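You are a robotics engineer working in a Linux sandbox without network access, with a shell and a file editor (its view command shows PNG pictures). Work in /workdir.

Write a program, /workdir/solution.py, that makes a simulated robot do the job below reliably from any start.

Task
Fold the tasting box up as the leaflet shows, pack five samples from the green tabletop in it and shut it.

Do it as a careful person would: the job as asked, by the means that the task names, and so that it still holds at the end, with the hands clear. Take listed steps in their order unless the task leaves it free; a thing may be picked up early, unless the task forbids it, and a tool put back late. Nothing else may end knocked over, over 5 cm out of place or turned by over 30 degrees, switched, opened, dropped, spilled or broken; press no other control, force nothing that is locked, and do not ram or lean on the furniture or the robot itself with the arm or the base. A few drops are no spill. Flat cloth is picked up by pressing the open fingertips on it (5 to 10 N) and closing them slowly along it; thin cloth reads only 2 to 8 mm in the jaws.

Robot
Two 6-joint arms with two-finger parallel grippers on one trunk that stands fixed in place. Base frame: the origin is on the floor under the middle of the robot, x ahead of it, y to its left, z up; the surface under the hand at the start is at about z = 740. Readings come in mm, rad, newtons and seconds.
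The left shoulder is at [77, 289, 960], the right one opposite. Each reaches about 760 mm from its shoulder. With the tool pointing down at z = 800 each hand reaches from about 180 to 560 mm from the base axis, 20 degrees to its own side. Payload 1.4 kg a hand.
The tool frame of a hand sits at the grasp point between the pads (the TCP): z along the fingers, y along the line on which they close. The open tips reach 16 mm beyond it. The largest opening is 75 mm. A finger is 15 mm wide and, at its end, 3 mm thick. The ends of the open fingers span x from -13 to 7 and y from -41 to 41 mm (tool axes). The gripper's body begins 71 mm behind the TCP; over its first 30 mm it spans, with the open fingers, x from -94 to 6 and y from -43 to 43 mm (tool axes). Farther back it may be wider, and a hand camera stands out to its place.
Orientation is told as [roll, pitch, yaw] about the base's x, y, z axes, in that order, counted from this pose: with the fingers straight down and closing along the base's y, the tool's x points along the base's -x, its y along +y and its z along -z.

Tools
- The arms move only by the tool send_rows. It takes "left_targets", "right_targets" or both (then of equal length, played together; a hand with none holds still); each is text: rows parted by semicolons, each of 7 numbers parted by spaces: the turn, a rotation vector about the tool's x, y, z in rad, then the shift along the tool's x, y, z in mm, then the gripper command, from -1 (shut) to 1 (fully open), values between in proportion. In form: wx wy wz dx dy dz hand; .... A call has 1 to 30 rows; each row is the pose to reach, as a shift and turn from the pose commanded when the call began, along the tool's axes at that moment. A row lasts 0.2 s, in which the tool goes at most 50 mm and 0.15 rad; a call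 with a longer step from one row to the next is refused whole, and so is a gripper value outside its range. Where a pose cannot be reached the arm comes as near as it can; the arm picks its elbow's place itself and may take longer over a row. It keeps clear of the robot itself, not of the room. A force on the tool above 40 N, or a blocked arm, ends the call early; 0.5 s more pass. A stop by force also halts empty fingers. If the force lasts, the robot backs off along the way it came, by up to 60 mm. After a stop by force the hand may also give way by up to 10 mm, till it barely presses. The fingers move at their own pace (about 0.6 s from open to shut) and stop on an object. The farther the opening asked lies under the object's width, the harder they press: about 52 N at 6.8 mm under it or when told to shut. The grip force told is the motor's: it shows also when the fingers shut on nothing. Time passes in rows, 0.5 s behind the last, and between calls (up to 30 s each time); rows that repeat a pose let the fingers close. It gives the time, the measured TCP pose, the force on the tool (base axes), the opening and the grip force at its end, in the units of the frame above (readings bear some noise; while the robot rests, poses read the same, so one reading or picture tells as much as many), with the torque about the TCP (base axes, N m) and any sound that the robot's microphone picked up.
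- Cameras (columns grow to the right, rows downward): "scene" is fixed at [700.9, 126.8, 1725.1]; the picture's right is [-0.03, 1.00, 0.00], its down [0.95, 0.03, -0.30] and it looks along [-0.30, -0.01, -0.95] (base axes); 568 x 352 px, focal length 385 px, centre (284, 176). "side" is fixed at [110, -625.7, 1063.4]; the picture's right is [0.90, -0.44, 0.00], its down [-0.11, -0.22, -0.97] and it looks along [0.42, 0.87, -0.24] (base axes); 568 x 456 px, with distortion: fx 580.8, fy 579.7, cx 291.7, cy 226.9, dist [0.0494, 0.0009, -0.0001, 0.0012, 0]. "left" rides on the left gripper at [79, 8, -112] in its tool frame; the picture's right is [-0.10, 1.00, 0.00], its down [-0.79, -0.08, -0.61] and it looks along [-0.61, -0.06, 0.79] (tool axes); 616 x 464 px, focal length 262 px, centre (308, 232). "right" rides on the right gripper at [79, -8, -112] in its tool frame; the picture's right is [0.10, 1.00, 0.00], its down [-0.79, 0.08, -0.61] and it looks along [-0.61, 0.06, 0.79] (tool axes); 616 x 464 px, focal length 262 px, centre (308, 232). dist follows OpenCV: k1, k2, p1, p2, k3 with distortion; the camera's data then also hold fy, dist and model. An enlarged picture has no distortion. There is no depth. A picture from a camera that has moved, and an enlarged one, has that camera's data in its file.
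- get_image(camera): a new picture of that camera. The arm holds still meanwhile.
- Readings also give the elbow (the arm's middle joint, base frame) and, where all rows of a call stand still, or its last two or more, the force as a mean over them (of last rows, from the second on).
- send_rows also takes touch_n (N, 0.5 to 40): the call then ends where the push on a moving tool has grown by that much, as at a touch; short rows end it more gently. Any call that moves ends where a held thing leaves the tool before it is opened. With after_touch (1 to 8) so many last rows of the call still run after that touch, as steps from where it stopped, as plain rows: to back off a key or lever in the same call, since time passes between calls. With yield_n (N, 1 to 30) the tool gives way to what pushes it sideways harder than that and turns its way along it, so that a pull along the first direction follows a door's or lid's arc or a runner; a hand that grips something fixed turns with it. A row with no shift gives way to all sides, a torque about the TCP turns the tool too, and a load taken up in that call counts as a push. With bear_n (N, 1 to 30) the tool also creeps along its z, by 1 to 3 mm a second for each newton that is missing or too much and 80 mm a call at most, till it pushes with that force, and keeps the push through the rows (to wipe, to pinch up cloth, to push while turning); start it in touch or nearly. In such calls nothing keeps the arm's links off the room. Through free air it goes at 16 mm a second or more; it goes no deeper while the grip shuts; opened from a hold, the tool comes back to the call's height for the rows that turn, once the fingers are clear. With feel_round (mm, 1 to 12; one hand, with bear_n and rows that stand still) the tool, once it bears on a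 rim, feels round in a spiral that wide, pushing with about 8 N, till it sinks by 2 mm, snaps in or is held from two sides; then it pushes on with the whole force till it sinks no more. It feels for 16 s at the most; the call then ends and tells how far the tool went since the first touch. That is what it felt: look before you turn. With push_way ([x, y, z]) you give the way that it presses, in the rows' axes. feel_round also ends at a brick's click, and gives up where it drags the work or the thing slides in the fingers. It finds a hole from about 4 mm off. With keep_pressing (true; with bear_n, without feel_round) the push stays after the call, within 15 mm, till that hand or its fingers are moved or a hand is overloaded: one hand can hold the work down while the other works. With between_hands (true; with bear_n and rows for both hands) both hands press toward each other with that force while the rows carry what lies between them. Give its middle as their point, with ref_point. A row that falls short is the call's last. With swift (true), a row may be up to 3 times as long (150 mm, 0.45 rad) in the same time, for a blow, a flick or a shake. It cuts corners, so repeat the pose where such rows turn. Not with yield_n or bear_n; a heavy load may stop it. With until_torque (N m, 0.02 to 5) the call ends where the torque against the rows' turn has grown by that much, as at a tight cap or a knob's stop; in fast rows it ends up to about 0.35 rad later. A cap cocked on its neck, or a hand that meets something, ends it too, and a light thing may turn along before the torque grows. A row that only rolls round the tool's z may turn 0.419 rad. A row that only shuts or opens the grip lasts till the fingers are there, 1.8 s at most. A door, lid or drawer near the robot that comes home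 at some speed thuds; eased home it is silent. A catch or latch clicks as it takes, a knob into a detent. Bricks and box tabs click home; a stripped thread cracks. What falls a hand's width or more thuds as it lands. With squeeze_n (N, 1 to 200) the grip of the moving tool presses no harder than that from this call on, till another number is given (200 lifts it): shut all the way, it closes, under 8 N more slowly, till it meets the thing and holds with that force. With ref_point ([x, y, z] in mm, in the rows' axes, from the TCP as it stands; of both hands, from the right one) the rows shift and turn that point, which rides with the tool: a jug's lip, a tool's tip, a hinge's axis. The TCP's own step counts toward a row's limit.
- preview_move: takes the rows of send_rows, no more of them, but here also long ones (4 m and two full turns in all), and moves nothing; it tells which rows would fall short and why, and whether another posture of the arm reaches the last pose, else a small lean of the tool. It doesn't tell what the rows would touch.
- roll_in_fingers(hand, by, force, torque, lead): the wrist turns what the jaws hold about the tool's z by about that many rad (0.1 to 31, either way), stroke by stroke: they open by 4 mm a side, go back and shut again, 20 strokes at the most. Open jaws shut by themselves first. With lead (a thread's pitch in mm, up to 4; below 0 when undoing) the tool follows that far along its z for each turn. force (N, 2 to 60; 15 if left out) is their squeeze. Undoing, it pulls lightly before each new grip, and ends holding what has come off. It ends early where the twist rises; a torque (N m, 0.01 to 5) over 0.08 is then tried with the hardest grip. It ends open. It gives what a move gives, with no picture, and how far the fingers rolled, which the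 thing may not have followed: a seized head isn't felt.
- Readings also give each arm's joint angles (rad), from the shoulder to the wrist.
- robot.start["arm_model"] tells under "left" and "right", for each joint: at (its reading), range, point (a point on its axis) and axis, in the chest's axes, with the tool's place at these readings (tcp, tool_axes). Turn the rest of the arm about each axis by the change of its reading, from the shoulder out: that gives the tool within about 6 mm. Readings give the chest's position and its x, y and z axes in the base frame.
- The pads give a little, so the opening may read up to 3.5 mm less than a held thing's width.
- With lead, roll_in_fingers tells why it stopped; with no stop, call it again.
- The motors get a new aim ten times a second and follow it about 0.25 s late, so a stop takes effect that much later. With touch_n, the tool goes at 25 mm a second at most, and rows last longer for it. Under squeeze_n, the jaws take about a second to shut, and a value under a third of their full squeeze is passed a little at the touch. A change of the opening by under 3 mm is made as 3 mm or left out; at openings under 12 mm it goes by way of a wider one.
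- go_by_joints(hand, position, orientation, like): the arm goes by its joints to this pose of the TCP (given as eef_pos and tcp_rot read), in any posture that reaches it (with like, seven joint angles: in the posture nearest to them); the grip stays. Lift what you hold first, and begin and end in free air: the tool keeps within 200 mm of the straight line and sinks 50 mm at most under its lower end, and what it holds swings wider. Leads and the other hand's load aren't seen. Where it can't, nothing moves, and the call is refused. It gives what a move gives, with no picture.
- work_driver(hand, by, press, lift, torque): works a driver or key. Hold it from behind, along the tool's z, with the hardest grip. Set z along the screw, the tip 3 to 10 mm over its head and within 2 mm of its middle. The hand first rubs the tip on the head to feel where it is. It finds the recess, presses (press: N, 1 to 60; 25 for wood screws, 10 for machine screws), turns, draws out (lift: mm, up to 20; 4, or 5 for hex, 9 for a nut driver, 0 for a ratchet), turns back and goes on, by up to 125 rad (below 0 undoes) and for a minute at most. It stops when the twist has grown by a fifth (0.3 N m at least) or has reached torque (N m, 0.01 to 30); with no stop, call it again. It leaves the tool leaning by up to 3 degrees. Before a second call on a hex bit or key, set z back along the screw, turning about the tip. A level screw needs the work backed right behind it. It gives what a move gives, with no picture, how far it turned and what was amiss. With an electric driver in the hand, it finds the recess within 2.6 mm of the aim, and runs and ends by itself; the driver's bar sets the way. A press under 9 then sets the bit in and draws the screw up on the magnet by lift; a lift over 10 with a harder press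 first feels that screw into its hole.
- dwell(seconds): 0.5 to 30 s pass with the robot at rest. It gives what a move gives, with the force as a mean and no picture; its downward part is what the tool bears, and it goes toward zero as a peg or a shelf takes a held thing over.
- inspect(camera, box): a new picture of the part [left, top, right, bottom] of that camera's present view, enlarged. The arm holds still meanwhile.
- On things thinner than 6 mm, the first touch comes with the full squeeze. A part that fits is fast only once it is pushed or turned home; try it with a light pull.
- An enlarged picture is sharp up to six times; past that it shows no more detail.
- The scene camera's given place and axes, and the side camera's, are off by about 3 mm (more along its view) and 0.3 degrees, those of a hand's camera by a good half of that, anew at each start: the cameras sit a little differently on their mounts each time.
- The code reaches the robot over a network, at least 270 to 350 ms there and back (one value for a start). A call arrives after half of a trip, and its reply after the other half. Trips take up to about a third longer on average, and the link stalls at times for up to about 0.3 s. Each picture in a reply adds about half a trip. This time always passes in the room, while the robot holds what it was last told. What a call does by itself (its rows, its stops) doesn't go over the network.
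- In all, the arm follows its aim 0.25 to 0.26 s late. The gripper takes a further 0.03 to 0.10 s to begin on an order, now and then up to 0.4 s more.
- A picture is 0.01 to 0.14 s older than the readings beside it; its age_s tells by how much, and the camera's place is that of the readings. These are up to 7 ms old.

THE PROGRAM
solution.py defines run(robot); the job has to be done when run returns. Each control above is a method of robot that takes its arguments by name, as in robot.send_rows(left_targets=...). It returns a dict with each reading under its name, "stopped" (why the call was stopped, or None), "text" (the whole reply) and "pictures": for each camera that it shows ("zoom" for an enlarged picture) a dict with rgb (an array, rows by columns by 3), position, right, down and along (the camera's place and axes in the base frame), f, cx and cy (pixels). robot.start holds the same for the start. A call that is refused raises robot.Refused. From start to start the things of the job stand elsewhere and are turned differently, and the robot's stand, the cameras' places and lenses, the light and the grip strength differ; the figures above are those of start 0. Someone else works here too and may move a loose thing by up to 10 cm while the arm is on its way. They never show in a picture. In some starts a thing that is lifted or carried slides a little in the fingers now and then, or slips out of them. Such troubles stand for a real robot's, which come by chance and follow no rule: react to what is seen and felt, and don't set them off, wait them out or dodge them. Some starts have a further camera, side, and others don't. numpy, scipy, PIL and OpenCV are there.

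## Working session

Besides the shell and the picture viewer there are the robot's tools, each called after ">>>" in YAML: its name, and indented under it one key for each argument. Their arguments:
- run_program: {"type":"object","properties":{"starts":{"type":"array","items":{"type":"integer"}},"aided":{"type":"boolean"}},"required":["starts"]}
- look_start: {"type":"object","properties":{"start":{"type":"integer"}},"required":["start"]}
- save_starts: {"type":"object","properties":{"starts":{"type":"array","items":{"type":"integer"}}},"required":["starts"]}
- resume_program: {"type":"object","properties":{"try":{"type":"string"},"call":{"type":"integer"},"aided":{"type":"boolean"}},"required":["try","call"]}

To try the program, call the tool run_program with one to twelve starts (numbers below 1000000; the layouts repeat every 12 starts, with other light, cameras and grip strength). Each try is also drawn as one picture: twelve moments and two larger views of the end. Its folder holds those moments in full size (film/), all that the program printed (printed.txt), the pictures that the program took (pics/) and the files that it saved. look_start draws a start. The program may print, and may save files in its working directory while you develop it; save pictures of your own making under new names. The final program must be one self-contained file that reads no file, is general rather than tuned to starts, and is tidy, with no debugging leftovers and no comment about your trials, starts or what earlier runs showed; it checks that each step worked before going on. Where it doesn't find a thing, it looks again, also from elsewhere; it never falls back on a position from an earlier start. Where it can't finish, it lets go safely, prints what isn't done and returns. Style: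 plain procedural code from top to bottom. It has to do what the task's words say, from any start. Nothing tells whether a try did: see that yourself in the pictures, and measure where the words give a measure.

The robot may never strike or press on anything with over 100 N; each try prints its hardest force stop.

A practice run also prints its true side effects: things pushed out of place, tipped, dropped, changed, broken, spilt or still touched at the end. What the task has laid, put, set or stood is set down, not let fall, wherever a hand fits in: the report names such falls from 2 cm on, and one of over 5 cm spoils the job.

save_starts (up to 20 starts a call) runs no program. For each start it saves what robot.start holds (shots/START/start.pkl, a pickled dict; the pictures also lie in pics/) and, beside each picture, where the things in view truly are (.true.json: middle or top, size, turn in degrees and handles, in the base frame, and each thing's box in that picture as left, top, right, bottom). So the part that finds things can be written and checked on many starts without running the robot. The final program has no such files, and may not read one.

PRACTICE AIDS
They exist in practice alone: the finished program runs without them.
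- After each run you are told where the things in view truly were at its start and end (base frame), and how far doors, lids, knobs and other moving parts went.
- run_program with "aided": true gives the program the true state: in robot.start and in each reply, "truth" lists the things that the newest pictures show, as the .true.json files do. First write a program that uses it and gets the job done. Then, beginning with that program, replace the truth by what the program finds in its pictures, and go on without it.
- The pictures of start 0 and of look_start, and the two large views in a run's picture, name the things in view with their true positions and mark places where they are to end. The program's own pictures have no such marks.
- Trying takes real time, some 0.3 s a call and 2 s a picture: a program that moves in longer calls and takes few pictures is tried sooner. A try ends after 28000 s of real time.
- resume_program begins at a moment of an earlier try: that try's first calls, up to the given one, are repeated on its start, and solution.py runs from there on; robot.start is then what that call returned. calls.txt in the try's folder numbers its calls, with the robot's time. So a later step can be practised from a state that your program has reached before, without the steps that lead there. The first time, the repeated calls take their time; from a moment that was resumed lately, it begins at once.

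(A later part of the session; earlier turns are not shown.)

```bash
cd /workdir && ls && wc -l dev/final/*.py
```

```text
__pycache__
b.sh
d12.sh
dev
f.sh
lv.sh
mm.sh
pics
rk.py
runs
shots
solution.py
st.py
start0
vb.sh
  182 dev/final/a_kin.py
   97 dev/final/b_box.py
  205 dev/final/c_vision.py
  221 dev/final/d_motion.py
  271 dev/final/e_look.py
  512 dev/final/f_fold.py
  178 dev/final/g_lid.py
  433 dev/final/h_pack.py
   46 dev/final/i_run.py
 2145 total
```

```bash
cd /workdir && cat dev/final/h_pack.py
```

```text
# ---------------------------------------------------------------- packing

def packed_samples():
    """The samples in the tray, whose places are kept in the box's frame, in the base frame."""
    return [{**place, **dict(zip('xy', apply(frame_of(S.box), (place['x'], place['y'], 0)))), 'yaw': place['yaw'] + S.box['yaw']}
            for place in S.packed]


def in_box_frame(sample):
    u, v, _ = apply(inv(frame_of(S.box)), (sample['x'], sample['y'], 0))
    return {**sample, 'x': u, 'y': v, 'yaw': sample['yaw'] - S.box['yaw']}


def points_around(sample):
    """The outlines of everything else on the table and in the tray that is in the way of fingers at this sample."""
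    others = [other for other in S.samples + packed_samples() if other is not sample]
    points = np.vstack([placed(BOX, S.box, BOX.rim)] + [placed(SAMPLE, other, SAMPLE.rim) for other in others])
    heights = points[:, 2] - TABLE - sample.get('z', 0)
    return np.vstack([S.fixtures, points[(heights > 0) & (heights < 60), :2]])


def across(frame, u, v, z, lean):
    """The right hand's jaws across a sample that lies along the frame's v."""
    return tool((u, v, z), 90, (-lean, -22), frame=frame)


def plan_grasp(sample, others, spare=0):
    """The hand's pose, its opening and the fingertips' height for picking this sample up, or None if it can't be.
    A sample that leans is taken nearer its lower end, with the hand tilted along with it as far as can be."""
    yaw = (sample['yaw'] + 135) % 180 - 135
    tilt = sample.get('tilt', 0) * np.cos(np.radians(sample['yaw'] - yaw))
    middle = apply(frame_of({**sample, 'yaw': yaw, 'tilt': tilt}), (0, -np.clip(tilt / 3, -10, 10), 11))
    frame = pose(rot(Z, np.radians(yaw)), middle - 11 * Z)
    u, v, _ = apply(inv(frame), np.c_[others, 0 * others[:, 0]]).T
    gaps = np.array([(s * u)[(np.abs(v) < 24 - abs(tilt) / 5) & (s * u > 0)].min(initial=99) - 12.5 for s in (NEAR, FAR)])
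    near, far = np.clip((gaps - 7) / 2, 4, 15)
    for pitch in np.r_[np.arange(min(tilt, 0), -5, 10), 0] if gaps.min() > 11 + spare else ():
        for lean in sorted(range(spare - 14, 15 - spare, 2), key=abs):
            z = max(8, 5.5 + (25 + near + far) / 2 * np.sin(np.radians(abs(lean))))
            T = across(frame @ turn_about(11 * Z, X, pitch), (far - near) / 2, 0, z, lean)
            if all(reachable(R, shift(0, 0, up) @ T, 0.07) for up in (0, 70)):
                return T, 25 + near + far, z
    return None


def view_at_box(camera):
    """A view without the packed samples, in which all is ground but red glass and pale labels."""
    view = take(camera, surroundings(BOX, S.box, 40) if camera == 'scene' else None)
    blank_out(view, [placed(SAMPLE, sample, SAMPLE.rim) for sample in packed_samples()], 3)
    red, yellow = view.colours[..., 0], view.colours[..., 1]
    depth = np.hypot(red, yellow) * view.card.sum() / (1 + (np.hypot(red, yellow) * view.card).sum())
    view.green = np.maximum(view.green, view.clear * ramp(yellow - 0.6 * red, -0.03, 0.05) * ramp(depth, 0.5, 0.7))
    return view


def fit_sample(views, shape, near):
    found = refine(views, shape, near, dict(x=8, y=8, yaw=8, **(dict(z=len(views), tilt=3 * len(views)) if 'z' in near else {})), (10, 6, 4, 3))[0]
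    return found if borne_out(views, shape, found, 12) else None


def look_at_sample(sample):
    """Sets the sample's place right by the right hand's camera."""
    view, shape = (view_at_box(R), FACE) if 'z' in sample else (take(R), SAMPLE)
    found = fit_sample([view], shape, search([view], shape, sample, 16, 12))
    if not found:
        S.samples = []
        raise Halted('the sample is not where it was')
    sample.update(found)


def resting_places():
    """The ways in which a sample can lie in, on or against the box, as rows of x, y, z of its middle, yaw and tilt."""
    points = np.vstack([placed(BOX, S.box, rows) for rows in (BOX.rim, BOX.inside)]
                       + [placed(SAMPLE, sample, SAMPLE.rim) for sample in packed_samples()])
    heights = np.zeros(MAP.shape[:2])
    np.maximum.at(heights, tuple(np.clip((points[:, :2] - MAP[0, 0]) / 2, 0, np.array(heights.shape) - 1).astype(int).T),
                  points[:, 2] - TABLE)
    heights = ndimage.maximum_filter(heights, 7)
    grid = np.stack(np.meshgrid(np.arange(-138, 139, 6), np.arange(-120, 121, 6), [0]), -1).reshape(-1, 3)
    middles, tilts, along, rows = apply(frame_of(S.box), grid)[:, :2], np.radians(np.arange(-60, 61, 6)), np.arange(-35, 36, 7), []
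    for yaw in np.radians(np.arange(0, 180, 15)):
        spots = middles[:, None, None] + np.outer(np.cos(tilts), along)[..., None] * (-np.sin(yaw), np.cos(yaw))
        under = values(heights, ((spots - MAP[0, 0]) / 2)[..., ::-1])
        z = (under - np.outer(np.sin(tilts), along)).max(2) + 11 - 4 * np.abs(np.sin(tilts))
        rows.append(np.c_[middles, TABLE + z.min(1), np.full(len(z), yaw), tilts[z.argmin(1)]])
    return np.vstack(rows)


def spot_stray(views):
    """The sample that these views show in, on or against the box besides those that are packed, if any."""
    places, fits = resting_places(), []
    turns = Rotation.from_euler('ZX', places[:, 3:]).as_matrix()
    probes = np.array([(u, v, 9) for u in (-24, -6, 6, 24) for v in range(-24, 25, 12)], float)
    points = places[:, None, :3] + probes @ turns.transpose(0, 2, 1)
    lines = sum(values(view.clear - 2 * view.green, project(view, points)) for view in views).reshape(-1, 4, 5).sum(2)
    score = lines[:, 1] + lines[:, 2] - lines[:, ::3].max(1)
    for _ in range(6):
        k = score.argmax()
        middle, (yaw, tilt) = places[k, :3], np.degrees(places[k, 3:])
        score[(np.linalg.norm(places[:, :3] - middle, axis=1) < 14) & (np.abs(turns[:, :, 1] @ turns[k, :, 1]) > 0.9)] = -99
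        for s in (1, -1):
            x, y, z = middle - turns[k] @ (0, 6 * s, 11)
            fits.append(fit_sample(views, FACE, dict(x=x, y=y, z=z - TABLE, yaw=yaw + 90 - 90 * s, tilt=s * tilt)))
    return max(filter(None, fits), key=lambda fit: np.dot(agreement(views, FACE, fit), (1, -3)), default=None)


def look_into_tray():
    """Looks for a sample that has slipped at the box. It is to be set down anew, unless it lies in it too close for the jaws."""
    views = [view_at_box('scene')]
    for spot in ((-35, -10, 130), (5, -45, 140)):
        travel(R, hovering(R, tool(spot, 0, (-8, 0)), 0 * Z), 130, 75)
        views.append(view_at_box(R))
    sample = spot_stray(views)
    if sample and all(distance(sample, other) > 23 for other in S.samples):
        u, v, z = np.abs(placed(SAMPLE, in_box_frame(sample), SAMPLE.rim)).max(0)
        if u < SIDE_U + 3 and v < WALL_V + 15 and z < TABLE + 55 and not plan_grasp(sample, points_around(sample), -4):
            S.packed.append(in_box_frame(sample))
        else:
            S.samples.append(sample)
        return True
    return False


def sweep(point, height):
    """Sweeps the shut fingers through a sample that stands or leans there, so that it comes to lie flat."""
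    def swept(heading, mm, up=0):
        spot = point + mm * np.array([np.cos(np.radians(heading)), np.sin(np.radians(heading))])
        return hovering(R, tool((*spot, height), (heading + 90) % 180 - 90, (-15, 0), frame=shift(0, 0, TABLE)), up * Z)

    def room(heading):
        return (tree.query([apply(swept(heading, mm), TIP)[:2] for mm in (-50, -25, 25, 50, 100)])[0].min()
                * all(reachable(R, swept(heading, mm, up)) for mm in (-50, 35) for up in (0, 60)))

    S.sweeps += 1
    tree = cKDTree(points_around(dict(z=height - 4)))
    S.samples, heading = [], max(range(0, 360, 15), key=room)
    travel(R, swept(heading, -50, 60), 110, 0)
    glide(R, swept(heading, -50), 15)
    settle(R)
    glide(R, swept(heading, 35), 8)
    rise(R, 110, 15)


def drag(sample):
    """Presses the shut fingers on a sample that is too far off or too crowded, and draws it to a free place."""
    def on_top(place, z):
        def leant(lean, z):
            point = (place['x'], place['y']) + max(0, lean) / 5 * outward
            return tool((*point, z), np.degrees(bearing) - 90, -lean * outward, frame=shift(0, 0, TABLE))

        return leant(next((lean for lean in sorted(range(-30, 64), key=abs)
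                           if all(reachable(R, leant(lean, z), 0.05) for z in (22, 50))), 64), z)

    def moved(mm, turn):
        return {**sample, 'x': sample['x'] - mm * np.cos(bearing + turn), 'y': sample['y'] - mm * np.sin(bearing + turn)}

    def room(place):
        return tree.query(placed(SAMPLE, place, SAMPLE.rim[::2])[:, :2])[0].min()

    others = points_around(sample)
    tree, bearing = cKDTree(others), np.arctan2(sample['y'] - arm_base(R)[1], sample['x'] - arm_base(R)[0])
    least, outward = min(8, room(sample) - 1), np.array([np.cos(bearing), np.sin(bearing)])
    ways = ((mm, turn) for mm in range(30, 260, 15) for turn in np.radians((0, 20, -20, 45, -45, 90, -90, 135, -135, 180)))
    length, turn = next(((mm, turn) for mm, turn in ways if within_table([moved(mm, turn)[key] for key in 'xy']) > 50
                         and plan_grasp(moved(mm, turn), others, 6)
                         and all(room(moved(part, turn)) > least for part in range(10, mm + 15, 10))), (0, 0))
    if not length:
        S.samples = []
        raise Halted('there is no free way for a sample')
    travel(R, on_top(sample, 50), 70, 0)
    look_at_sample(sample)
    glide(R, on_top(sample, 36), 10)
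    settle(R)
    glide(R, on_top(sample, 24), 3)
    glide(R, push=-7 * Z, rows=3)
    for mm in range(15, length + 1, 15):
        wait(R, 1)
        play()
        if tip_height(here(R)) < 11:
            break
        glide(R, on_top(moved(mm, turn), 24), 6, push=-np.array([4 * np.cos(bearing + turn), 4 * np.sin(bearing + turn), 7]))
    wait(R, 2)
    glide(R, rows=2)
    rise(R, 80, 15)
    play()
    S.samples = []


def holds_sample():
    play()
    return 17 < opening(R) < 31


def put_back():
    """Sets a sample that is still in the fingers down where it was picked up."""
    T, S.picked = S.picked, None
    if holds_sample():
        travel(R, shift(0, 0, 25) @ T, 78)
        glide(R, shift(0, 0, 3) @ T, 6)
        wait(R, 2)


def box_has_moved():
    """Whether the scene camera sees the table where the box should be."""
    view = take('scene', surroundings(BOX, S.box, 30))
    pixels = project(view, placed(BOX, S.box, BOX.inside))
    return values(BOX.is_ground(view), pixels).sum() > 0.09 * values(view.clear, pixels).sum()


def free_place():
    """The farthest place in the tray with room for a sample and the fingers, and how high the samples lie there."""
    points = np.vstack([placed(SAMPLE, place, SAMPLE.rim) for place in S.packed] + [(0, 99, 0)])
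    taken = points[np.abs(points[:, 1]) < 46]

    def height(u):
        return taken[(taken[:, 0] > u - 27) & (taken[:, 0] < u + 17), 2].max(initial=TABLE + CARD) - TABLE

    u = min(range(62, -62, -1), key=lambda u: round(height(u) / 12))
    return u, height(u)


def put_in(z, overhang):
    """Lowers the sample, which may hang lower by `overhang`, into the tray and lets go. Tells if it was held till then."""
    def at(u, up):
        lean = lean_to_reach(R, lambda lean: across(frame_of(S.box), slot, 2, 80, lean), slot // 12)
        return hovering(R, across(frame_of(S.box), u, 2, z + 1 + floor, lean), up * Z)

    (slot, floor), carry = free_place(), z + 70 + overhang
    rise(R, carry + 2, 18)
    wait(R, 2)
    for checked in range(3):
        travel(R, at(slot - 8, carry - z - floor), carry)
        if not holds_sample():
            return False
        if checked == 2 or not box_has_moved():
            break
        travel(R, hovering(R, S.picked, 75 * Z), carry)
        look()
        if S.picked is None:
            return False
    glide(R, at(slot - 8, 28 + overhang), 14)
    settle(R)
    glide(R, at(slot - 8, 0), 6)
    if not holds_sample():
        return False
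    glide(R, at(slot, 0), 4)
    wait(R, 1)
    wait(R, 3, 31)
    S.packed.append(dict(x=slot, y=2, z=floor, yaw=0))
    return True


def take_stock():
    """Finds the samples that are still to be packed, wherever they have got to."""
    park(R, 80)
    look()
    missing = 5 - len(S.packed)
    views = find_samples(missing)
    if len(S.samples) >= missing or look_into_tray() or S.samples:
        return
    votes = sum(from_above(view, view.clear - 3 * view.green, 6) for view in views)
    lumps = ndimage.label(large_parts(S.open_table & (votes > 1.5), 4, 120))[0]
    if lumps.any() and S.sweeps < 4:
        sweep(MAP[lumps == 1 + np.bincount(lumps.ravel())[1:].argmax()].mean(0), 12 if S.sweeps % 2 else 36)
    else:
        S.lost = missing


def pack_one():
    S.doubt = ()
    if not S.samples:
        return take_stock()
    sample = min(S.samples, key=lambda s: ('z' not in s, plan_grasp(s, points_around(s)) is None, s['x']))
    at_box = 'z' in sample
    plan = plan_grasp(sample, points_around(sample), -4 * at_box)
    if plan:
        travel(R, shift(0, 0, 45) @ plan[0], 78 + 30 * at_box, plan[1])
        if not at_box:
            look()
        look_at_sample(sample)
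        plan = plan_grasp(sample, points_around(sample), -4 - 3 * at_box)
    if not plan:
        top = max(apply(frame_of(sample), [(0, -35, 11), (0, 35, 11)]), key=lambda point: point[2])
        return sweep(top[:2], max(60, top[2] - TABLE - 8)) if top[2] > TABLE + 25 else drag(sample)
    T, width, z = plan
    glide(R, shift(0, 0, 28) @ T, 12, width=width)
    settle(R)
    glide(R, T, 7)
    wait(R, 1)
    wait(R, 6, 0)
    play(25)
    rest, S.samples, S.picked = [other for other in S.samples if other is not sample], [], T
    if holds_sample() and put_in(z, min(25, abs(sample.get('tilt', 0)))):
        S.samples = rest
    else:
        print('A sample was missed or has slipped; looking again')
        wait(R, 3, min(width, opening(R) + 12))
    S.picked = None
    rise(R, 78, 20)
    play(200)


def pack_samples():
    S.samples, S.sweeps, S.lost = [], 0, 0
    persist('packing the samples', lambda: len(S.packed) + S.lost == 5, pack_one, 28)


# ---------------------------------------------------------------- step 8: shutting the lid

def outside(name, r, **angles):
    """The point on the outer face of the lid or flap, r from its crease, and the way into it, in the box's frame."""
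    frame = inv(frame_of(S.box)) @ panel_frames({**S.box, **angles})[name]
    return apply(frame, PANELS[name][1] + (0, r, -CARD / 2)), frame[:3, 2]


def behind_lid(back, lid, off=0, farther=0):
    """The left hand with its upper fingertip on the lid, or that far off it, and the way in which it pushes."""
    r, lean = (np.interp(back + lid, (55, 100, 125, 145, 165), table) for table in ((60, 54, 52, 50, 47), (57, 53, 52, 49, 43)))
    point, inward = outside('lid', r + farther, back=back, lid=lid)
    return tool(point - off * inward, 0, (-12, lean), fingertip(-1, 64)), way(*inward)


def push_lid(back, lid, force, rows=4):
    T, inward = behind_lid(back, lid)
    glide(L, T, push=force * inward, rows=rows, at=fingertip(-1, 64))


def poke(point, force=(0, 0, 0), mm=20, rows=1):
    """The right hand's shut fingers go to this point from the front."""
    glide(R, tool(point, 0, (-10, -45)), mm, push=way(*force), rows=rows)


def swing_lid():
    """The left hand pushes the back wall up and the lid over, against the right hand at the front wall."""
    back, lid = S.box['back'], S.box['lid']
    travel(R, tool((0, -105, 60), 0, (-10, -45)), 78, 0)
    travel(L, behind_lid(back, lid, 50, 60)[0], 130, 64)
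    if look(L, R) > 15:
        raise Halted('the box has moved')
    glide(L, behind_lid(back, lid, 18, 50)[0])
    glide(L, behind_lid(back, lid, 12)[0], 15)
    poke((0, -92, 25))
    settle(L)
    settle(R)
    poke((0, -80, 25), mm=4)
    together()
    for b, l, force in ((58, 15, 1.5), (72, 18, 2), (90, 20, 3), (91, 35, 3.5), (91, 48, 3.5)):
        if b + l > back + lid:
            push_lid(max(b, back), max(l, lid), force)
    together()
    for stop in ((0, -105, 45), (0, -130, 120)):
        poke(stop)


def curl_flap(rest):
    """The right fingers come down on the flap round the lid's crease, curl it under and lead it into the tray."""
    def on_flap(lid, flap, force, rows=2):
        point, inward = outside('flap', 30, back=90, lid=lid, flap=flap)
        poke(point, force * inward, 10, rows)

    poke((0, -85, 180))
    on_flap(35, rest, 0)
    settle(R)
    for lid in (45, 55, 65):
        on_flap(lid, rest, 0.5)
    for flap in np.linspace(rest, 104, 6)[1:]:
        on_flap(66, flap, 1 + 0.07 * (flap - rest))
    together()
    for lid in (70, 74):
        on_flap(lid, 105, 4.5, 4)
        push_lid(91, lid, 4)
        together()


def tuck_flap():
    """While the left hand bears on the lid, the right one pushes the flap's edge off the front wall and inside it."""
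    push_lid(91, 80, 4)
    together()
    poke((0, -85, 64))
    settle(R)
    poke((0, -70, 61), mm=4)
    for v, force in ((-66, 4), (-63, 6)):
        poke((0, v, 61), (0, force, 0), rows=2)
        wait(R, 2)
    together()
    push_lid(91, 83, 4)
    together()
    poke((0, -85, 66), rows=3)
    poke((0, -130, 105))
    together()
    glide(L, rows=2)
    glide(L, S.arm[L].aim @ shift(0, 0, -60), 15)


def press_seam():
    """Presses the lid down till the fingertips rest on the front wall as well. Tells whether it went down."""
    def at(z):
        return tool((0, -65, z), 90, (-lean, 0))

    lean = lean_to_reach(R, lambda lean: tool((0, -65, 105), 90, (-lean, 0)))
    travel(R, at(100), 100, 0)
    settle(R)
    for z, force in ((72, 0), (54, 5)):
        glide(R, at(z), 4, push=-force * Z)
        wait(R, 3)
        play()
        down = tip_height(here(R)) < z + 7
        if not down:
            break
    glide(R, rows=2)
    rise(R, 110, 15)
    return down


def work_on_lid():
    S.doubt, S.set['lid'] = ('back', 'lid'), False
    if S.box['back'] + S.box['lid'] < 155:
        swing_lid()
        curl_flap(S.box['flap'])
    rest, S.box = S.box['flap'], {**S.box, 'back': 88, 'lid': 84, 'flap': 88}
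    tuck_flap()
    park(L, 130)
    look(unsure=S.doubt)
    if S.box['back'] + S.box['lid'] < 155:
        S.box['flap'] = min(rest, 56)
    elif press_seam():
        S.set['lid'], S.box['lid'] = True, 90
    park(R, 110)
    look(unsure=('lid',))


def shut_lid():
    persist('shutting the lid', lambda: S.set.get('lid') and S.box['lid'] > 78, work_on_lid)
```

```bash
cd /workdir && cat dev/final/d_motion.py dev/final/e_look.py
```

```text
# ---------------------------------------------------------------- moving
# Rows are queued for each arm and then played together. Each command lies beyond the pose that is wanted
# by what the joints' friction and the wanted push will take up in the soft joints.

STIFFNESS = np.array([80, 80, 80, 10, 10, 10.0])
FRICTION = np.array([5, 7.3, 7.2, 9, 9.3, 10.8]) / 1000
FRICTION_PER_LOAD, SAG_PER_LOAD = 0.11, np.array([0, 0, 0.05, 0.02, 0, 0])
CORNERS = np.vstack(hand_parts(75))


class Halted(Stuck):
    """A move that ended early or cannot be made."""


def begin(robot):
    S.robot, S.reply, S.arm, S.heard, S.grip, S.picked = robot, robot.start, {}, '', None, None
    for hand in SIGN:
        command = read_pose(robot.start, hand)
        S.arm[hand] = SimpleNamespace(command=command, errors=USUAL_ERRORS, width=75.0,
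                                      mount=inv(command) @ camera_pose(robot.start['pictures'][hand]))
        forget_rows(hand)
        S.arm[hand].lost = False


def forget_rows(hand):
    arm = S.arm[hand]
    arm.command = read_pose(S.reply, hand)
    arm.aim, arm.joints, arm.rows, arm.lost = here(hand), joints_now(hand)[0], [], True
    arm.push, arm.slip, arm.trim = np.zeros(6), np.zeros(6), np.zeros(3)


def joints_now(hand):
    """The joint readings, and the way each motor pulls (-1 to 1)."""
    q = solve_joints(hand, read_pose(S.reply, hand))[0]
    return q, np.tanh((solve_joints(hand, S.arm[hand].command)[0] - q) / 0.005)


def here(hand):
    return true_tool(hand, *joints_now(hand))


def opening(hand):
    return S.reply[hand + '_gripper_width']


def room_behind(T):
    """How far a hand in this pose stays ahead of the robot's trunk."""
    x, _, z = apply(T, CORNERS).T
    return (x - np.interp(z, (820, 875, 910), (174, 166, 129))).min()


def reachable(hand, T, margin=0.03):
    q, spare = joints_for(hand, T)
    return spare > margin and room_behind(chain(hand, q)[0]) > 100 * margin


def wrench(T, force, point):
    """A force at a point (both in the base frame) as force and torque at the TCP of pose T."""
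    return np.r_[force, np.cross(point - T[:3, 3], force)]


def glide(hand, T=None, mm=30, rad=0.13, push=None, width=None, rows=1, at=TIP):
    """Queues a straight move of the tool's point `at`, in steps of mm and rad, building up a force there or a wrench."""
    arm = S.arm[hand]
    T = arm.aim if T is None else T
    push = np.zeros(6) if push is None else wrench(T, push, apply(T, at)) if len(push) == 3 else push
    arm.width = arm.width if width is None else width
    count = max(rows, steps(arm.aim, T, mm, rad))
    for part in np.arange(1, count + 1) / count:
        q, margin = joints_for(hand, shift(arm.trim) @ blend(arm.aim, T, part, at))
        if margin < -0.02:
            raise Halted(f'the {hand} hand cannot reach there')
        arm.slip, arm.joints = np.clip(arm.slip + (q - arm.joints) / 0.004, -1, 1), q
        torques, weight = jacobian(hand, q).T @ (arm.push + (push - arm.push) * part) / 1000, weight_torques(hand, q)
        friction = FRICTION + FRICTION_PER_LOAD * np.abs(weight - torques) / STIFFNESS - arm.errors[12:18] / 1000
        command = chain(hand, q + friction * arm.slip + (torques - SAG_PER_LOAD * weight) / STIFFNESS)[0]
        last, command = last_row(hand), shift(max(0, -room_behind(command)), 0, 0) @ command
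        pieces = steps(last, command, 48, 0.145)
        arm.rows += [(blend(last, command, (k + 1) / pieces), arm.width) for k in range(pieces)]
    arm.aim, arm.push = T, push


def last_row(hand):
    arm = S.arm[hand]
    return arm.rows[-1][0] if arm.rows else arm.command


def wait(hand, count, width=None):
    arm = S.arm[hand]
    arm.width = arm.width if width is None else width
    arm.rows += [(last_row(hand), arm.width)] * count


def together():
    """Makes the rows that are queued next begin at the same time for both hands."""
    count = max(len(arm.rows) for arm in S.arm.values())
    for hand, arm in S.arm.items():
        wait(hand, count - len(arm.rows))


def play(squeeze=None):
    """Sends all queued rows."""
    while any(arm.rows for arm in S.arm.values()):
        arms = {hand: arm for hand, arm in S.arm.items() if arm.rows}
        count, call = min(30, max(len(arm.rows) for arm in arms.values())), {}
        for hand, arm in arms.items():
            rows, arm.rows = (arm.rows + arm.rows[-1:] * count)[:count], arm.rows[count:]
            moves = [(inv(arm.command) @ T, np.clip(width / 37.5 - 1, -1, 1)) for T, width in rows]
            call[hand + '_targets'] = ';'.join(' '.join(f'{x:.5f}' for x in (*turn_vector(T), *T[:3, 3], grip))
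                                               for T, grip in moves)
            arm.command = rows[-1][0]
        S.reply = S.robot.send_rows(**call, **({'squeeze_n': squeeze} if squeeze else {}))
        S.heard += str(S.reply.get('heard', ''))
        if S.reply['stopped'] or any('out of reach' in key for key in S.reply):
            for hand in S.arm if S.reply['stopped'] else arms:
                forget_rows(hand)
            raise Halted(S.reply['stopped'] or 'a pose was out of reach')


def dwell(seconds):
    play()
    S.reply = S.robot.dwell(seconds=seconds)


def settle(hand):
    """In free air: trims the commands till the readings show the fingertips at their aim."""
    arm = S.arm[hand]
    for _ in range(4):
        wait(hand, 2)
        play()
        miss = apply(arm.aim, TIP) - apply(here(hand), TIP)
        if np.linalg.norm(miss) < 2.5 or joints_for(hand, shift(arm.trim + miss) @ arm.aim)[1] < 0.01:
            return
        arm.trim = arm.trim + 0.7 * miss
        glide(hand)


def tip_height(T):
    return apply(T, TIP)[2] - TABLE


def rise(hand, height, mm=25):
    """Queues a move straight up, or as far up as the arm gets, till the fingertips are that high."""
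    start = S.arm[hand].aim
    for up in np.arange(height - tip_height(start), 0, -10):
        if joints_for(hand, shift(0, 0, up) @ start)[1] > 0.03:
            return glide(hand, shift(0, 0, up) @ start, mm)


def regain(hand):
    """After a halt the commanded pose is unknown: commands the present one anew."""
    arm = S.arm[hand]
    play()
    command = chain(hand, joints_for(hand, arm.aim)[0])[0]
    S.reply = S.robot.go_by_joints(hand=hand, position=command[:3, 3].tolist(),
                                   orientation=Rotation.from_matrix(command[:3, :3] @ DOWN).as_euler('xyz').tolist())
    arm.command, arm.slip, arm.lost = command, np.zeros(6), False


def swing(hand, T, width=None):
    """Queues a move by the joints, along which the fingertips sink no lower than on a straight line."""
    start = S.arm[hand].aim
    a, (b, margin) = joints_for(hand, start)[0], joints_for(hand, T)
    if margin < -0.02:
        raise Halted(f'the {hand} hand cannot reach there')
    count = max(steps(start, T, 42, 0.135), int(np.abs(b - a).max() / 0.135) + 1)
    for part in np.arange(1, count + 1) / count:
        P = true_tool(hand, a + (b - a) * part)
        up = max(0, tip_height(start) * (1 - part) + tip_height(T) * part - tip_height(P))
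        clear = shift(max(0, min(30, room_behind(start), room_behind(T)) - room_behind(P)), 0, up) @ P
        glide(hand, clear if joints_for(hand, clear)[1] > 0 else P, 50, 0.15, width=width)
    S.arm[hand].aim = T


def travel(hand, T, height=90, width=None):
    """Queues a move to T through free air, with the fingertips at least that high on the way."""
    rise(hand, height)
    S.arm[hand].trim = np.zeros(3)
    if S.arm[hand].lost:
        regain(hand)
    over = next((P for P in (shift(0, 0, up) @ T for up in np.arange(height - tip_height(T), 0, -10))
                 if joints_for(hand, P)[1] > 0.02), T)
    swing(hand, over, width)
    if over is not T:
        glide(hand, T)


def leaning(yaw, lean):
    """A tool that points down, turned by yaw, with its top leaning by (x, y) degrees."""
    return Rotation.from_rotvec([-lean[1], lean[0], 0], degrees=True).as_matrix() @ rot(Z, np.radians(yaw)) @ DOWN


def tool(point, yaw=0, lean=(0, 0), at=TIP, frame=None):
    """The pose with the tool's point `at` on a point of the box's frame."""
    return (frame_of(S.box) if frame is None else frame) @ pose(leaning(yaw, lean), point) @ shift(-np.asarray(at))


def lean_to_reach(hand, pose_for, least=0):
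    """The least lean toward the robot, in degrees, at which the hand reaches pose_for(lean) with some to spare."""
    return next((lean for lean in range(least, 46, 2) if reachable(hand, pose_for(lean), 0.06)), least)


def hovering(hand, T, by):
    """The pose T shifted by this vector, and leaning toward the arm's base as far as is needed to reach it."""
    tip = apply(T, TIP)
    axis = np.cross(tip - arm_base(hand), Z)

    def leant(lean):
        return shift(by) @ turn_about(tip, axis / np.linalg.norm(axis), lean) @ T

    return leant(lean_to_reach(hand, leant))


def way(*vector):
    """A vector along the box's axes, in the base frame."""
    return frame_of(S.box)[:3, :3] @ vector


def park(hand, height=190, out=0):
    s = SIGN[hand]
    travel(hand, tool((280, (480 + out) * s, 195), 40 * s, frame=shift(0, 0, TABLE)), height, 75)
# ---------------------------------------------------------------- looking

def limb(a, b, radius):
    ball = np.vstack([np.eye(3), -np.eye(3), block(*[(-0.58, 0.58)] * 3)]) * radius
    return np.vstack([a + ball, b + ball])


def robot_parts(hand, own_camera=False):
    """The convex parts of this hand and arm where they are now."""
    parts = [apply(here(hand), part) for part in hand_parts(opening(hand))]
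    if own_camera:
        return parts[:-1]
    joints = chain(hand, joints_now(hand)[0])[1]
    return parts + [limb(a, b, 48) for a, b in zip(joints[1:4], joints[2:5])]


def take(camera, around=None):
    """A view from that camera without the robot in it, enlarged around these points if any are given."""
    for hand, arm in S.arm.items():
        wait(hand, 2 * bool(arm.rows))
    play()
    if around is None:
        S.reply = {**S.reply, **S.robot.get_image(camera=camera)}
        picture = S.reply['pictures'][camera]
    else:
        size, pixels = np.array(S.lens[camera].size), project(S.lens[camera], around)
        half = size / 2 * np.clip((np.ptp(pixels, axis=0) / size).max(), 1 / 5, 1)
        middle = np.clip((pixels.min(0) + pixels.max(0)) / 2, half, size - half)
        part = [int(x) for x in (*(middle - half), *(middle + half))]
        S.reply = {**S.reply, **S.robot.inspect(camera=camera, box=part)}
        picture = S.reply['pictures']['zoom']
    view = make_view(picture, S.lens[camera].cast)
    view.camera = hand_camera(camera, *joints_now(camera)) if camera in SIGN else S.lens[camera].camera
    blank_out(view, [part for hand in SIGN for part in robot_parts(hand, hand == camera)], 7)
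    return view


def note_lenses(pictures):
    S.lens = {}
    for camera in ('scene', L, R):
        picture = pictures[camera]
        S.lens[camera] = SimpleNamespace(cast=colour_cast(picture['rgb']), camera=camera_pose(picture), f=picture['f'],
                                         centre=np.array([picture['cx'], picture['cy']]), size=picture['rgb'].shape[1::-1])


def hand_camera(hand, q, drag=0, errors=None):
    e = S.arm[hand].errors if errors is None else errors
    return true_tool(hand, q, drag, e) @ S.arm[hand].mount @ from_vector(np.r_[e[24:27] / 1000, e[27:30]])


def surroundings(shape, thing, margin):
    points = placed(shape, thing, shape.rim[::4])
    return np.vstack([points + offset for offset in margin * np.array([X, Y, -X, -Y])])


def borne_out(views, shape, thing, least, against=0.22):
    good, bad = agreement(views, shape, thing)
    return good >= least and bad < against * good


def find_blank():
    """The flat blank's place, as the scene camera shows it. Its size there puts the camera's height right."""
    for out in (0, 70, -40):
        for hand in SIGN:
            park(hand, out=out)
        S.overview = take('scene')
        for degrees in (45, 180):
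            box = search([S.overview], BOX, dict(dict.fromkeys(CREASES, 0.0), x=430, y=90, yaw=0, tip=0), 260, degrees)
            box = refine([S.overview], BOX, box, dict(x=20, y=20, z=15, yaw=6), (8, 5, 3, 3))[0]
            if borne_out([S.overview], BOX, box, 120):
                view = take('scene', surroundings(BOX, box, 25))
                box = refine([view], BOX, box, dict(x=8, y=8, z=15, yaw=2), (8, 4, 3))[0]
                S.overview.camera = S.lens['scene'].camera = shift(0, 0, -box.pop('z')) @ view.camera
                return box
    raise Stuck('the blank was not found')


def fit_box(views, box, unsure):
    """The box as it fits these views best, near this guess; the creases in `unsure` may have any angle."""
    free = [name for name in CREASES + ['tip'] if (box[name] > 1 or name in S.doubt) and name not in S.locked]
    spread = dict(dict.fromkeys(free, 4), x=12, y=12, yaw=5)
    box = refine(views, BOX, box, spread, (16, 10, 6))[0]
    for name in unsure:
        angles = scan(views, box, name)
        box.update(angles)
        spread.update(dict.fromkeys(angles, 8))
    return refine(views, BOX, box, spread, (8, 5, 3))[0]


def look(*hands, unsure=()):
    """Finds the box anew, by the scene camera and these hands' cameras. Tells how far it has moved."""
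    views = [take(hand) for hand in hands]
    for attempt in range(3):
        if attempt == 2:
            let_go()
            for hand in SIGN:
                park(hand)
            views = []
        views.append(take('scene', surroundings(BOX, S.box, 130 if attempt else 30)))
        for mm, degrees in ((0, 0), (130, 40), (260, 90))[:attempt + 1]:
            box = fit_box(views, search(views, BOX, S.box, mm, degrees) if mm else S.box, unsure)
            if borne_out(views, BOX, box, 60) or borne_out(views[-1:], BOX, box, 120, 0.06):
                moved, S.box = distance(box, S.box), box
                return moved
    raise Stuck('the box was lost from sight')


# ---------------------------------------------------------------- the table and what lies on it

MAP = np.stack(np.meshgrid(np.arange(150, 850, 2.0), np.arange(-520, 560, 2.0), indexing='ij'), -1)


def from_above(view, image, z):
    """An image of the view as a map of the plane at this height over the table."""
    pixels = project(view, np.dstack([MAP, np.full(MAP.shape[:2], TABLE + z)])).astype(np.float32)
    return cv2.remap(image.astype(np.float32), pixels[..., 0], pixels[..., 1], cv2.INTER_LINEAR)


def large_parts(mask, width, area):
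    labels = ndimage.label(ndimage.binary_opening(mask, np.ones((3, 3)), width // 4))[0]
    return (np.bincount(labels.ravel())[labels] * 4 > area) & (labels > 0)


def survey(view):
    """Notes the tabletop's outline, and the large things on it that are to be kept clear of."""
    green = large_parts(from_above(view, view.green, 0) > 0.5, 8, 6000)
    corners = cv2.boxPoints(cv2.minAreaRect(MAP[green].astype(np.float32)))
    cut = [a + (b - a) * 85 / np.linalg.norm(b - a) for k in (1, -1) for a, b in zip(corners, np.roll(corners, k, 0))]
    S.table = cv2.convexHull(np.vstack([MAP[green], cut]).astype(np.float32))
    cells = np.argwhere(green)[:, ::-1]
    hull = cv2.convexHull(np.vstack([cells, cells + (0, 75)]).astype(np.int32))
    inside = cv2.fillConvexPoly(np.zeros(green.shape, np.uint8), hull, 1) > 0
    other = view.clear * (1 - view.green) * (ndimage.binary_dilation(silhouette(view, BOX, S.box, 1), iterations=3) == 0)
    S.covered = large_parts(inside & (from_above(view, other, 0) > 0.5), 44, 9000)
    S.fixtures = MAP[S.covered & ~ndimage.binary_erosion(S.covered)]
    ground = from_above(view, view.green + silhouette(view, BOX, S.box, 1), 6) > 0.5
    S.open_table = ndimage.binary_erosion(ndimage.binary_closing(ground, np.ones((3, 3)), 10), iterations=2) & inside


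def within_table(point):
    """How far inside the tabletop's outline this point lies."""
    return cv2.pointPolygonTest(S.table, (float(point[0]), float(point[1])), True)


def over_table(u, v, box=None):
    return within_table(apply(frame_of(box or S.box), (u, v, 0)))


def spot_samples(view):
    """The samples that this view shows on the green tabletop."""
    ground = from_above(view, view.green, 14)
    other = from_above(view, view.clear, 14) - ground
    a, b = np.meshgrid(*[np.arange(-60, 61, 2.0)] * 2, indexing='ij')
    yaws, scores = np.arange(-90, 90, 10), []
    for yaw in np.radians(yaws):
        u, v = np.abs(a * np.cos(yaw) + b * np.sin(yaw)), np.abs(b * np.cos(yaw) - a * np.sin(yaw))
        core, ring = (u < 10) & (v < 30), (u < 26) & (v < 58) & ((u > 19) | (v > 50))
        inside, around = (cv2.filter2D(image, -1, part / part.sum(), borderType=cv2.BORDER_CONSTANT)
                          for image, part in ((other, core), (ground, ring)))
        scores.append((inside + around) * (inside > 0.55) * (around > 0.76))
    best, found = np.max(scores, 0) * ~ndimage.binary_dilation(S.covered, iterations=5), []
    while best.max() > 0:
        i, j = np.unravel_index(best.argmax(), best.shape)
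        bodies = [dict(x=MAP[i, j, 0], y=MAP[i, j, 1], yaw=yaws[np.argmax(scores, 0)[i, j]] + turn) for turn in (0, 180)]
        fits = [refine([view], SAMPLE, {**body, **dict(zip('xy', apply(frame_of(body), (0, -toward_cap, 0))))},
                       dict(x=10, y=10, yaw=10), (6, 4, 3))[0] for body in bodies for toward_cap in (2, 10)]
        sample = max(fits, key=lambda fit: np.subtract(*agreement([view], SAMPLE, fit)))
        local = apply(inv(frame_of(sample)), np.dstack([MAP, 0 * best]))
        best[(np.abs(local[..., 0]) < 22) & (np.abs(local[..., 1]) < 60)] = best[i, j] = 0
        if within_table(MAP[i, j]) > 0 and borne_out([view], SAMPLE, sample, 10):
            found.append(sample)
    return found


def without_box(view):
    """The view with the box taken for tabletop."""
    box = ndimage.distance_transform_edt(silhouette(view, BOX, S.box, 1) == 0) < 6
    green = view.green + box * view.card
    return SimpleNamespace(**{**vars(view), 'green': green, 'clear': np.where(box, green, view.clear)})


def find_samples(count):
    """Looks for that many samples on the tabletop: by the scene camera and, if one is missing, by the right hand's too."""
    S.samples, views = [], []
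    for spot in (None, (330, -200), (430, -120), (400, -330), (360, -40)):
        if spot:
            travel(R, tool((*spot, 230), 0, (-30, 0), frame=shift(0, 0, TABLE)), 230)
        for view in [take('scene', block((200, 760), (-380, 80), [TABLE]))] + ([take(R)] if spot else []):
            views.append(without_box(view))
            for sample in spot_samples(views[-1]):
                if all(distance(sample, other) > 23 for other in S.samples):
                    S.samples.append(sample)
        if len(S.samples) >= count:
            break
    if spot:
        park(R)
    return views


def room_around(box, height=60):
    """The least distance from the box's parts under this height to the samples and the other things on the table."""
    points = placed(BOX, box, BOX.rim[::5])
    things = np.vstack([S.fixtures] + [placed(SAMPLE, sample, SAMPLE.rim)[:, :2] for sample in S.samples] + [(0, 0)])
    return cKDTree(things).query(points[points[:, 2] < TABLE + height, :2])[0].min()


# ---------------------------------------------------------------- calibration

def sighting_poses(hand, count):
    """Poses of unlike postures from which this hand's camera sees much of the flat blank's outline."""
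    random, lens = np.random.default_rng(0), S.lens[hand]
    outline = placed(BOX, S.box, outline_points(S.overview, BOX, S.box)[0])
    poses, joints = [], []
    while len(poses) < 12 * count:
        x, y, z, yaw, lean_x, lean_y = random.uniform((220, -100, 75, -130, -45, -45), (560, 380, 200, 130, 45, 45))
        T = tool((x, y, z), yaw, (lean_x, lean_y), frame=shift(0, 0, TABLE))
        hull = apply(T, CORNERS)
        if hull[:, 0].max() > S.box['x'] + 150 or hull[:, 2].min() < TABLE + 55 or room_behind(T) < 35:
            continue
        q, margin = solve_joints(hand, T)
        pixels = project(SimpleNamespace(camera=T @ S.arm[hand].mount, f=lens.f, centre=lens.centre), outline)
        seen = ((pixels > 20) & (pixels < np.array(lens.size) * (0.97, 0.52))).all(1)
        if margin > 0.12 and seen.mean() > 0.35 and np.hypot(x - 280, y + 480 * SIGN[hand]) > 330:
            poses.append(T)
            joints.append(q)
    apart = np.linalg.norm((np.array(joints)[:, None] - joints) * (2, 1.5, 1.5, 1, 1.5, 0.7), axis=2)
    chosen = [int(np.argmin(apart.sum(1)))]
    while len(chosen) < count:
        chosen.append(int(apart[chosen].min(0).argmax()))
    for k in range(1, count):
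        chosen[k:] = sorted(chosen[k:], key=lambda i: apart[chosen[k - 1], i])
    return [poses[i] for i in chosen]


def fit_errors(hand, sightings):
    """The arm's errors that best explain where its camera was found to be; also each sighting's misfit."""
    def misfits(scaled):
        errors, rows = USUAL_ERRORS + scaled * ERROR_SPREAD, []
        for q, drag, camera, weight in sightings:
            T = inv(frame_of(S.box)) @ hand_camera(hand, q, drag, errors) @ inv(camera) @ frame_of(S.box)
            rows.append(weight @ np.r_[T[:3, 3], np.degrees(turn_vector(T))])
        return np.array(rows)

    fit = least_squares(lambda x: np.r_[np.arcsinh(misfits(x).ravel() / 2) * 2, x],
                        (S.arm[hand].errors - USUAL_ERRORS) / ERROR_SPREAD, max_nfev=6)
    return USUAL_ERRORS + fit.x * ERROR_SPREAD, np.linalg.norm(misfits(fit.x), axis=1)


def calibrate(hand):
    """Learns the arm's errors from looks at the flat blank. Tells whether they fit together."""
    arm, sightings, misfit = S.arm[hand], [], None
    for T in sighting_poses(hand, 14):
        try:
            travel(hand, T, 75)
            wait(hand, 1)
            view = take(hand)
        except Halted:
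            continue
        q, drag = joints_now(hand)
        box = search([view], BOX, S.box, 40, 9) if len(sightings) < 4 else S.box
        box, spread = refine([view], BOX, box, dict(x=25, y=25, z=20, tilt=4, roll=4, yaw=5), (24, 16, 10, 6, 4, 3))
        if borne_out([view], BOX, box, 60):
            axes = np.eye(6)
            axes[:3, :3] = frame_of(S.box)[:3, :3].T
            spread = axes @ spread @ axes.T + np.diag([0.4, 0.4, 0.4, 0.1, 0.1, 0.1]) ** 2
            sightings.append((q, drag, frame_of(S.box) @ inv(frame_of(box)) @ view.camera,
                              np.linalg.cholesky(np.linalg.inv(spread)).T))
            arm.errors, misfit = fit_errors(hand, sightings)
            arm.aim = true_tool(hand, arm.joints)
    park(hand, 120)
    return len(sightings) >= 8 and np.median(misfit) < 4
```

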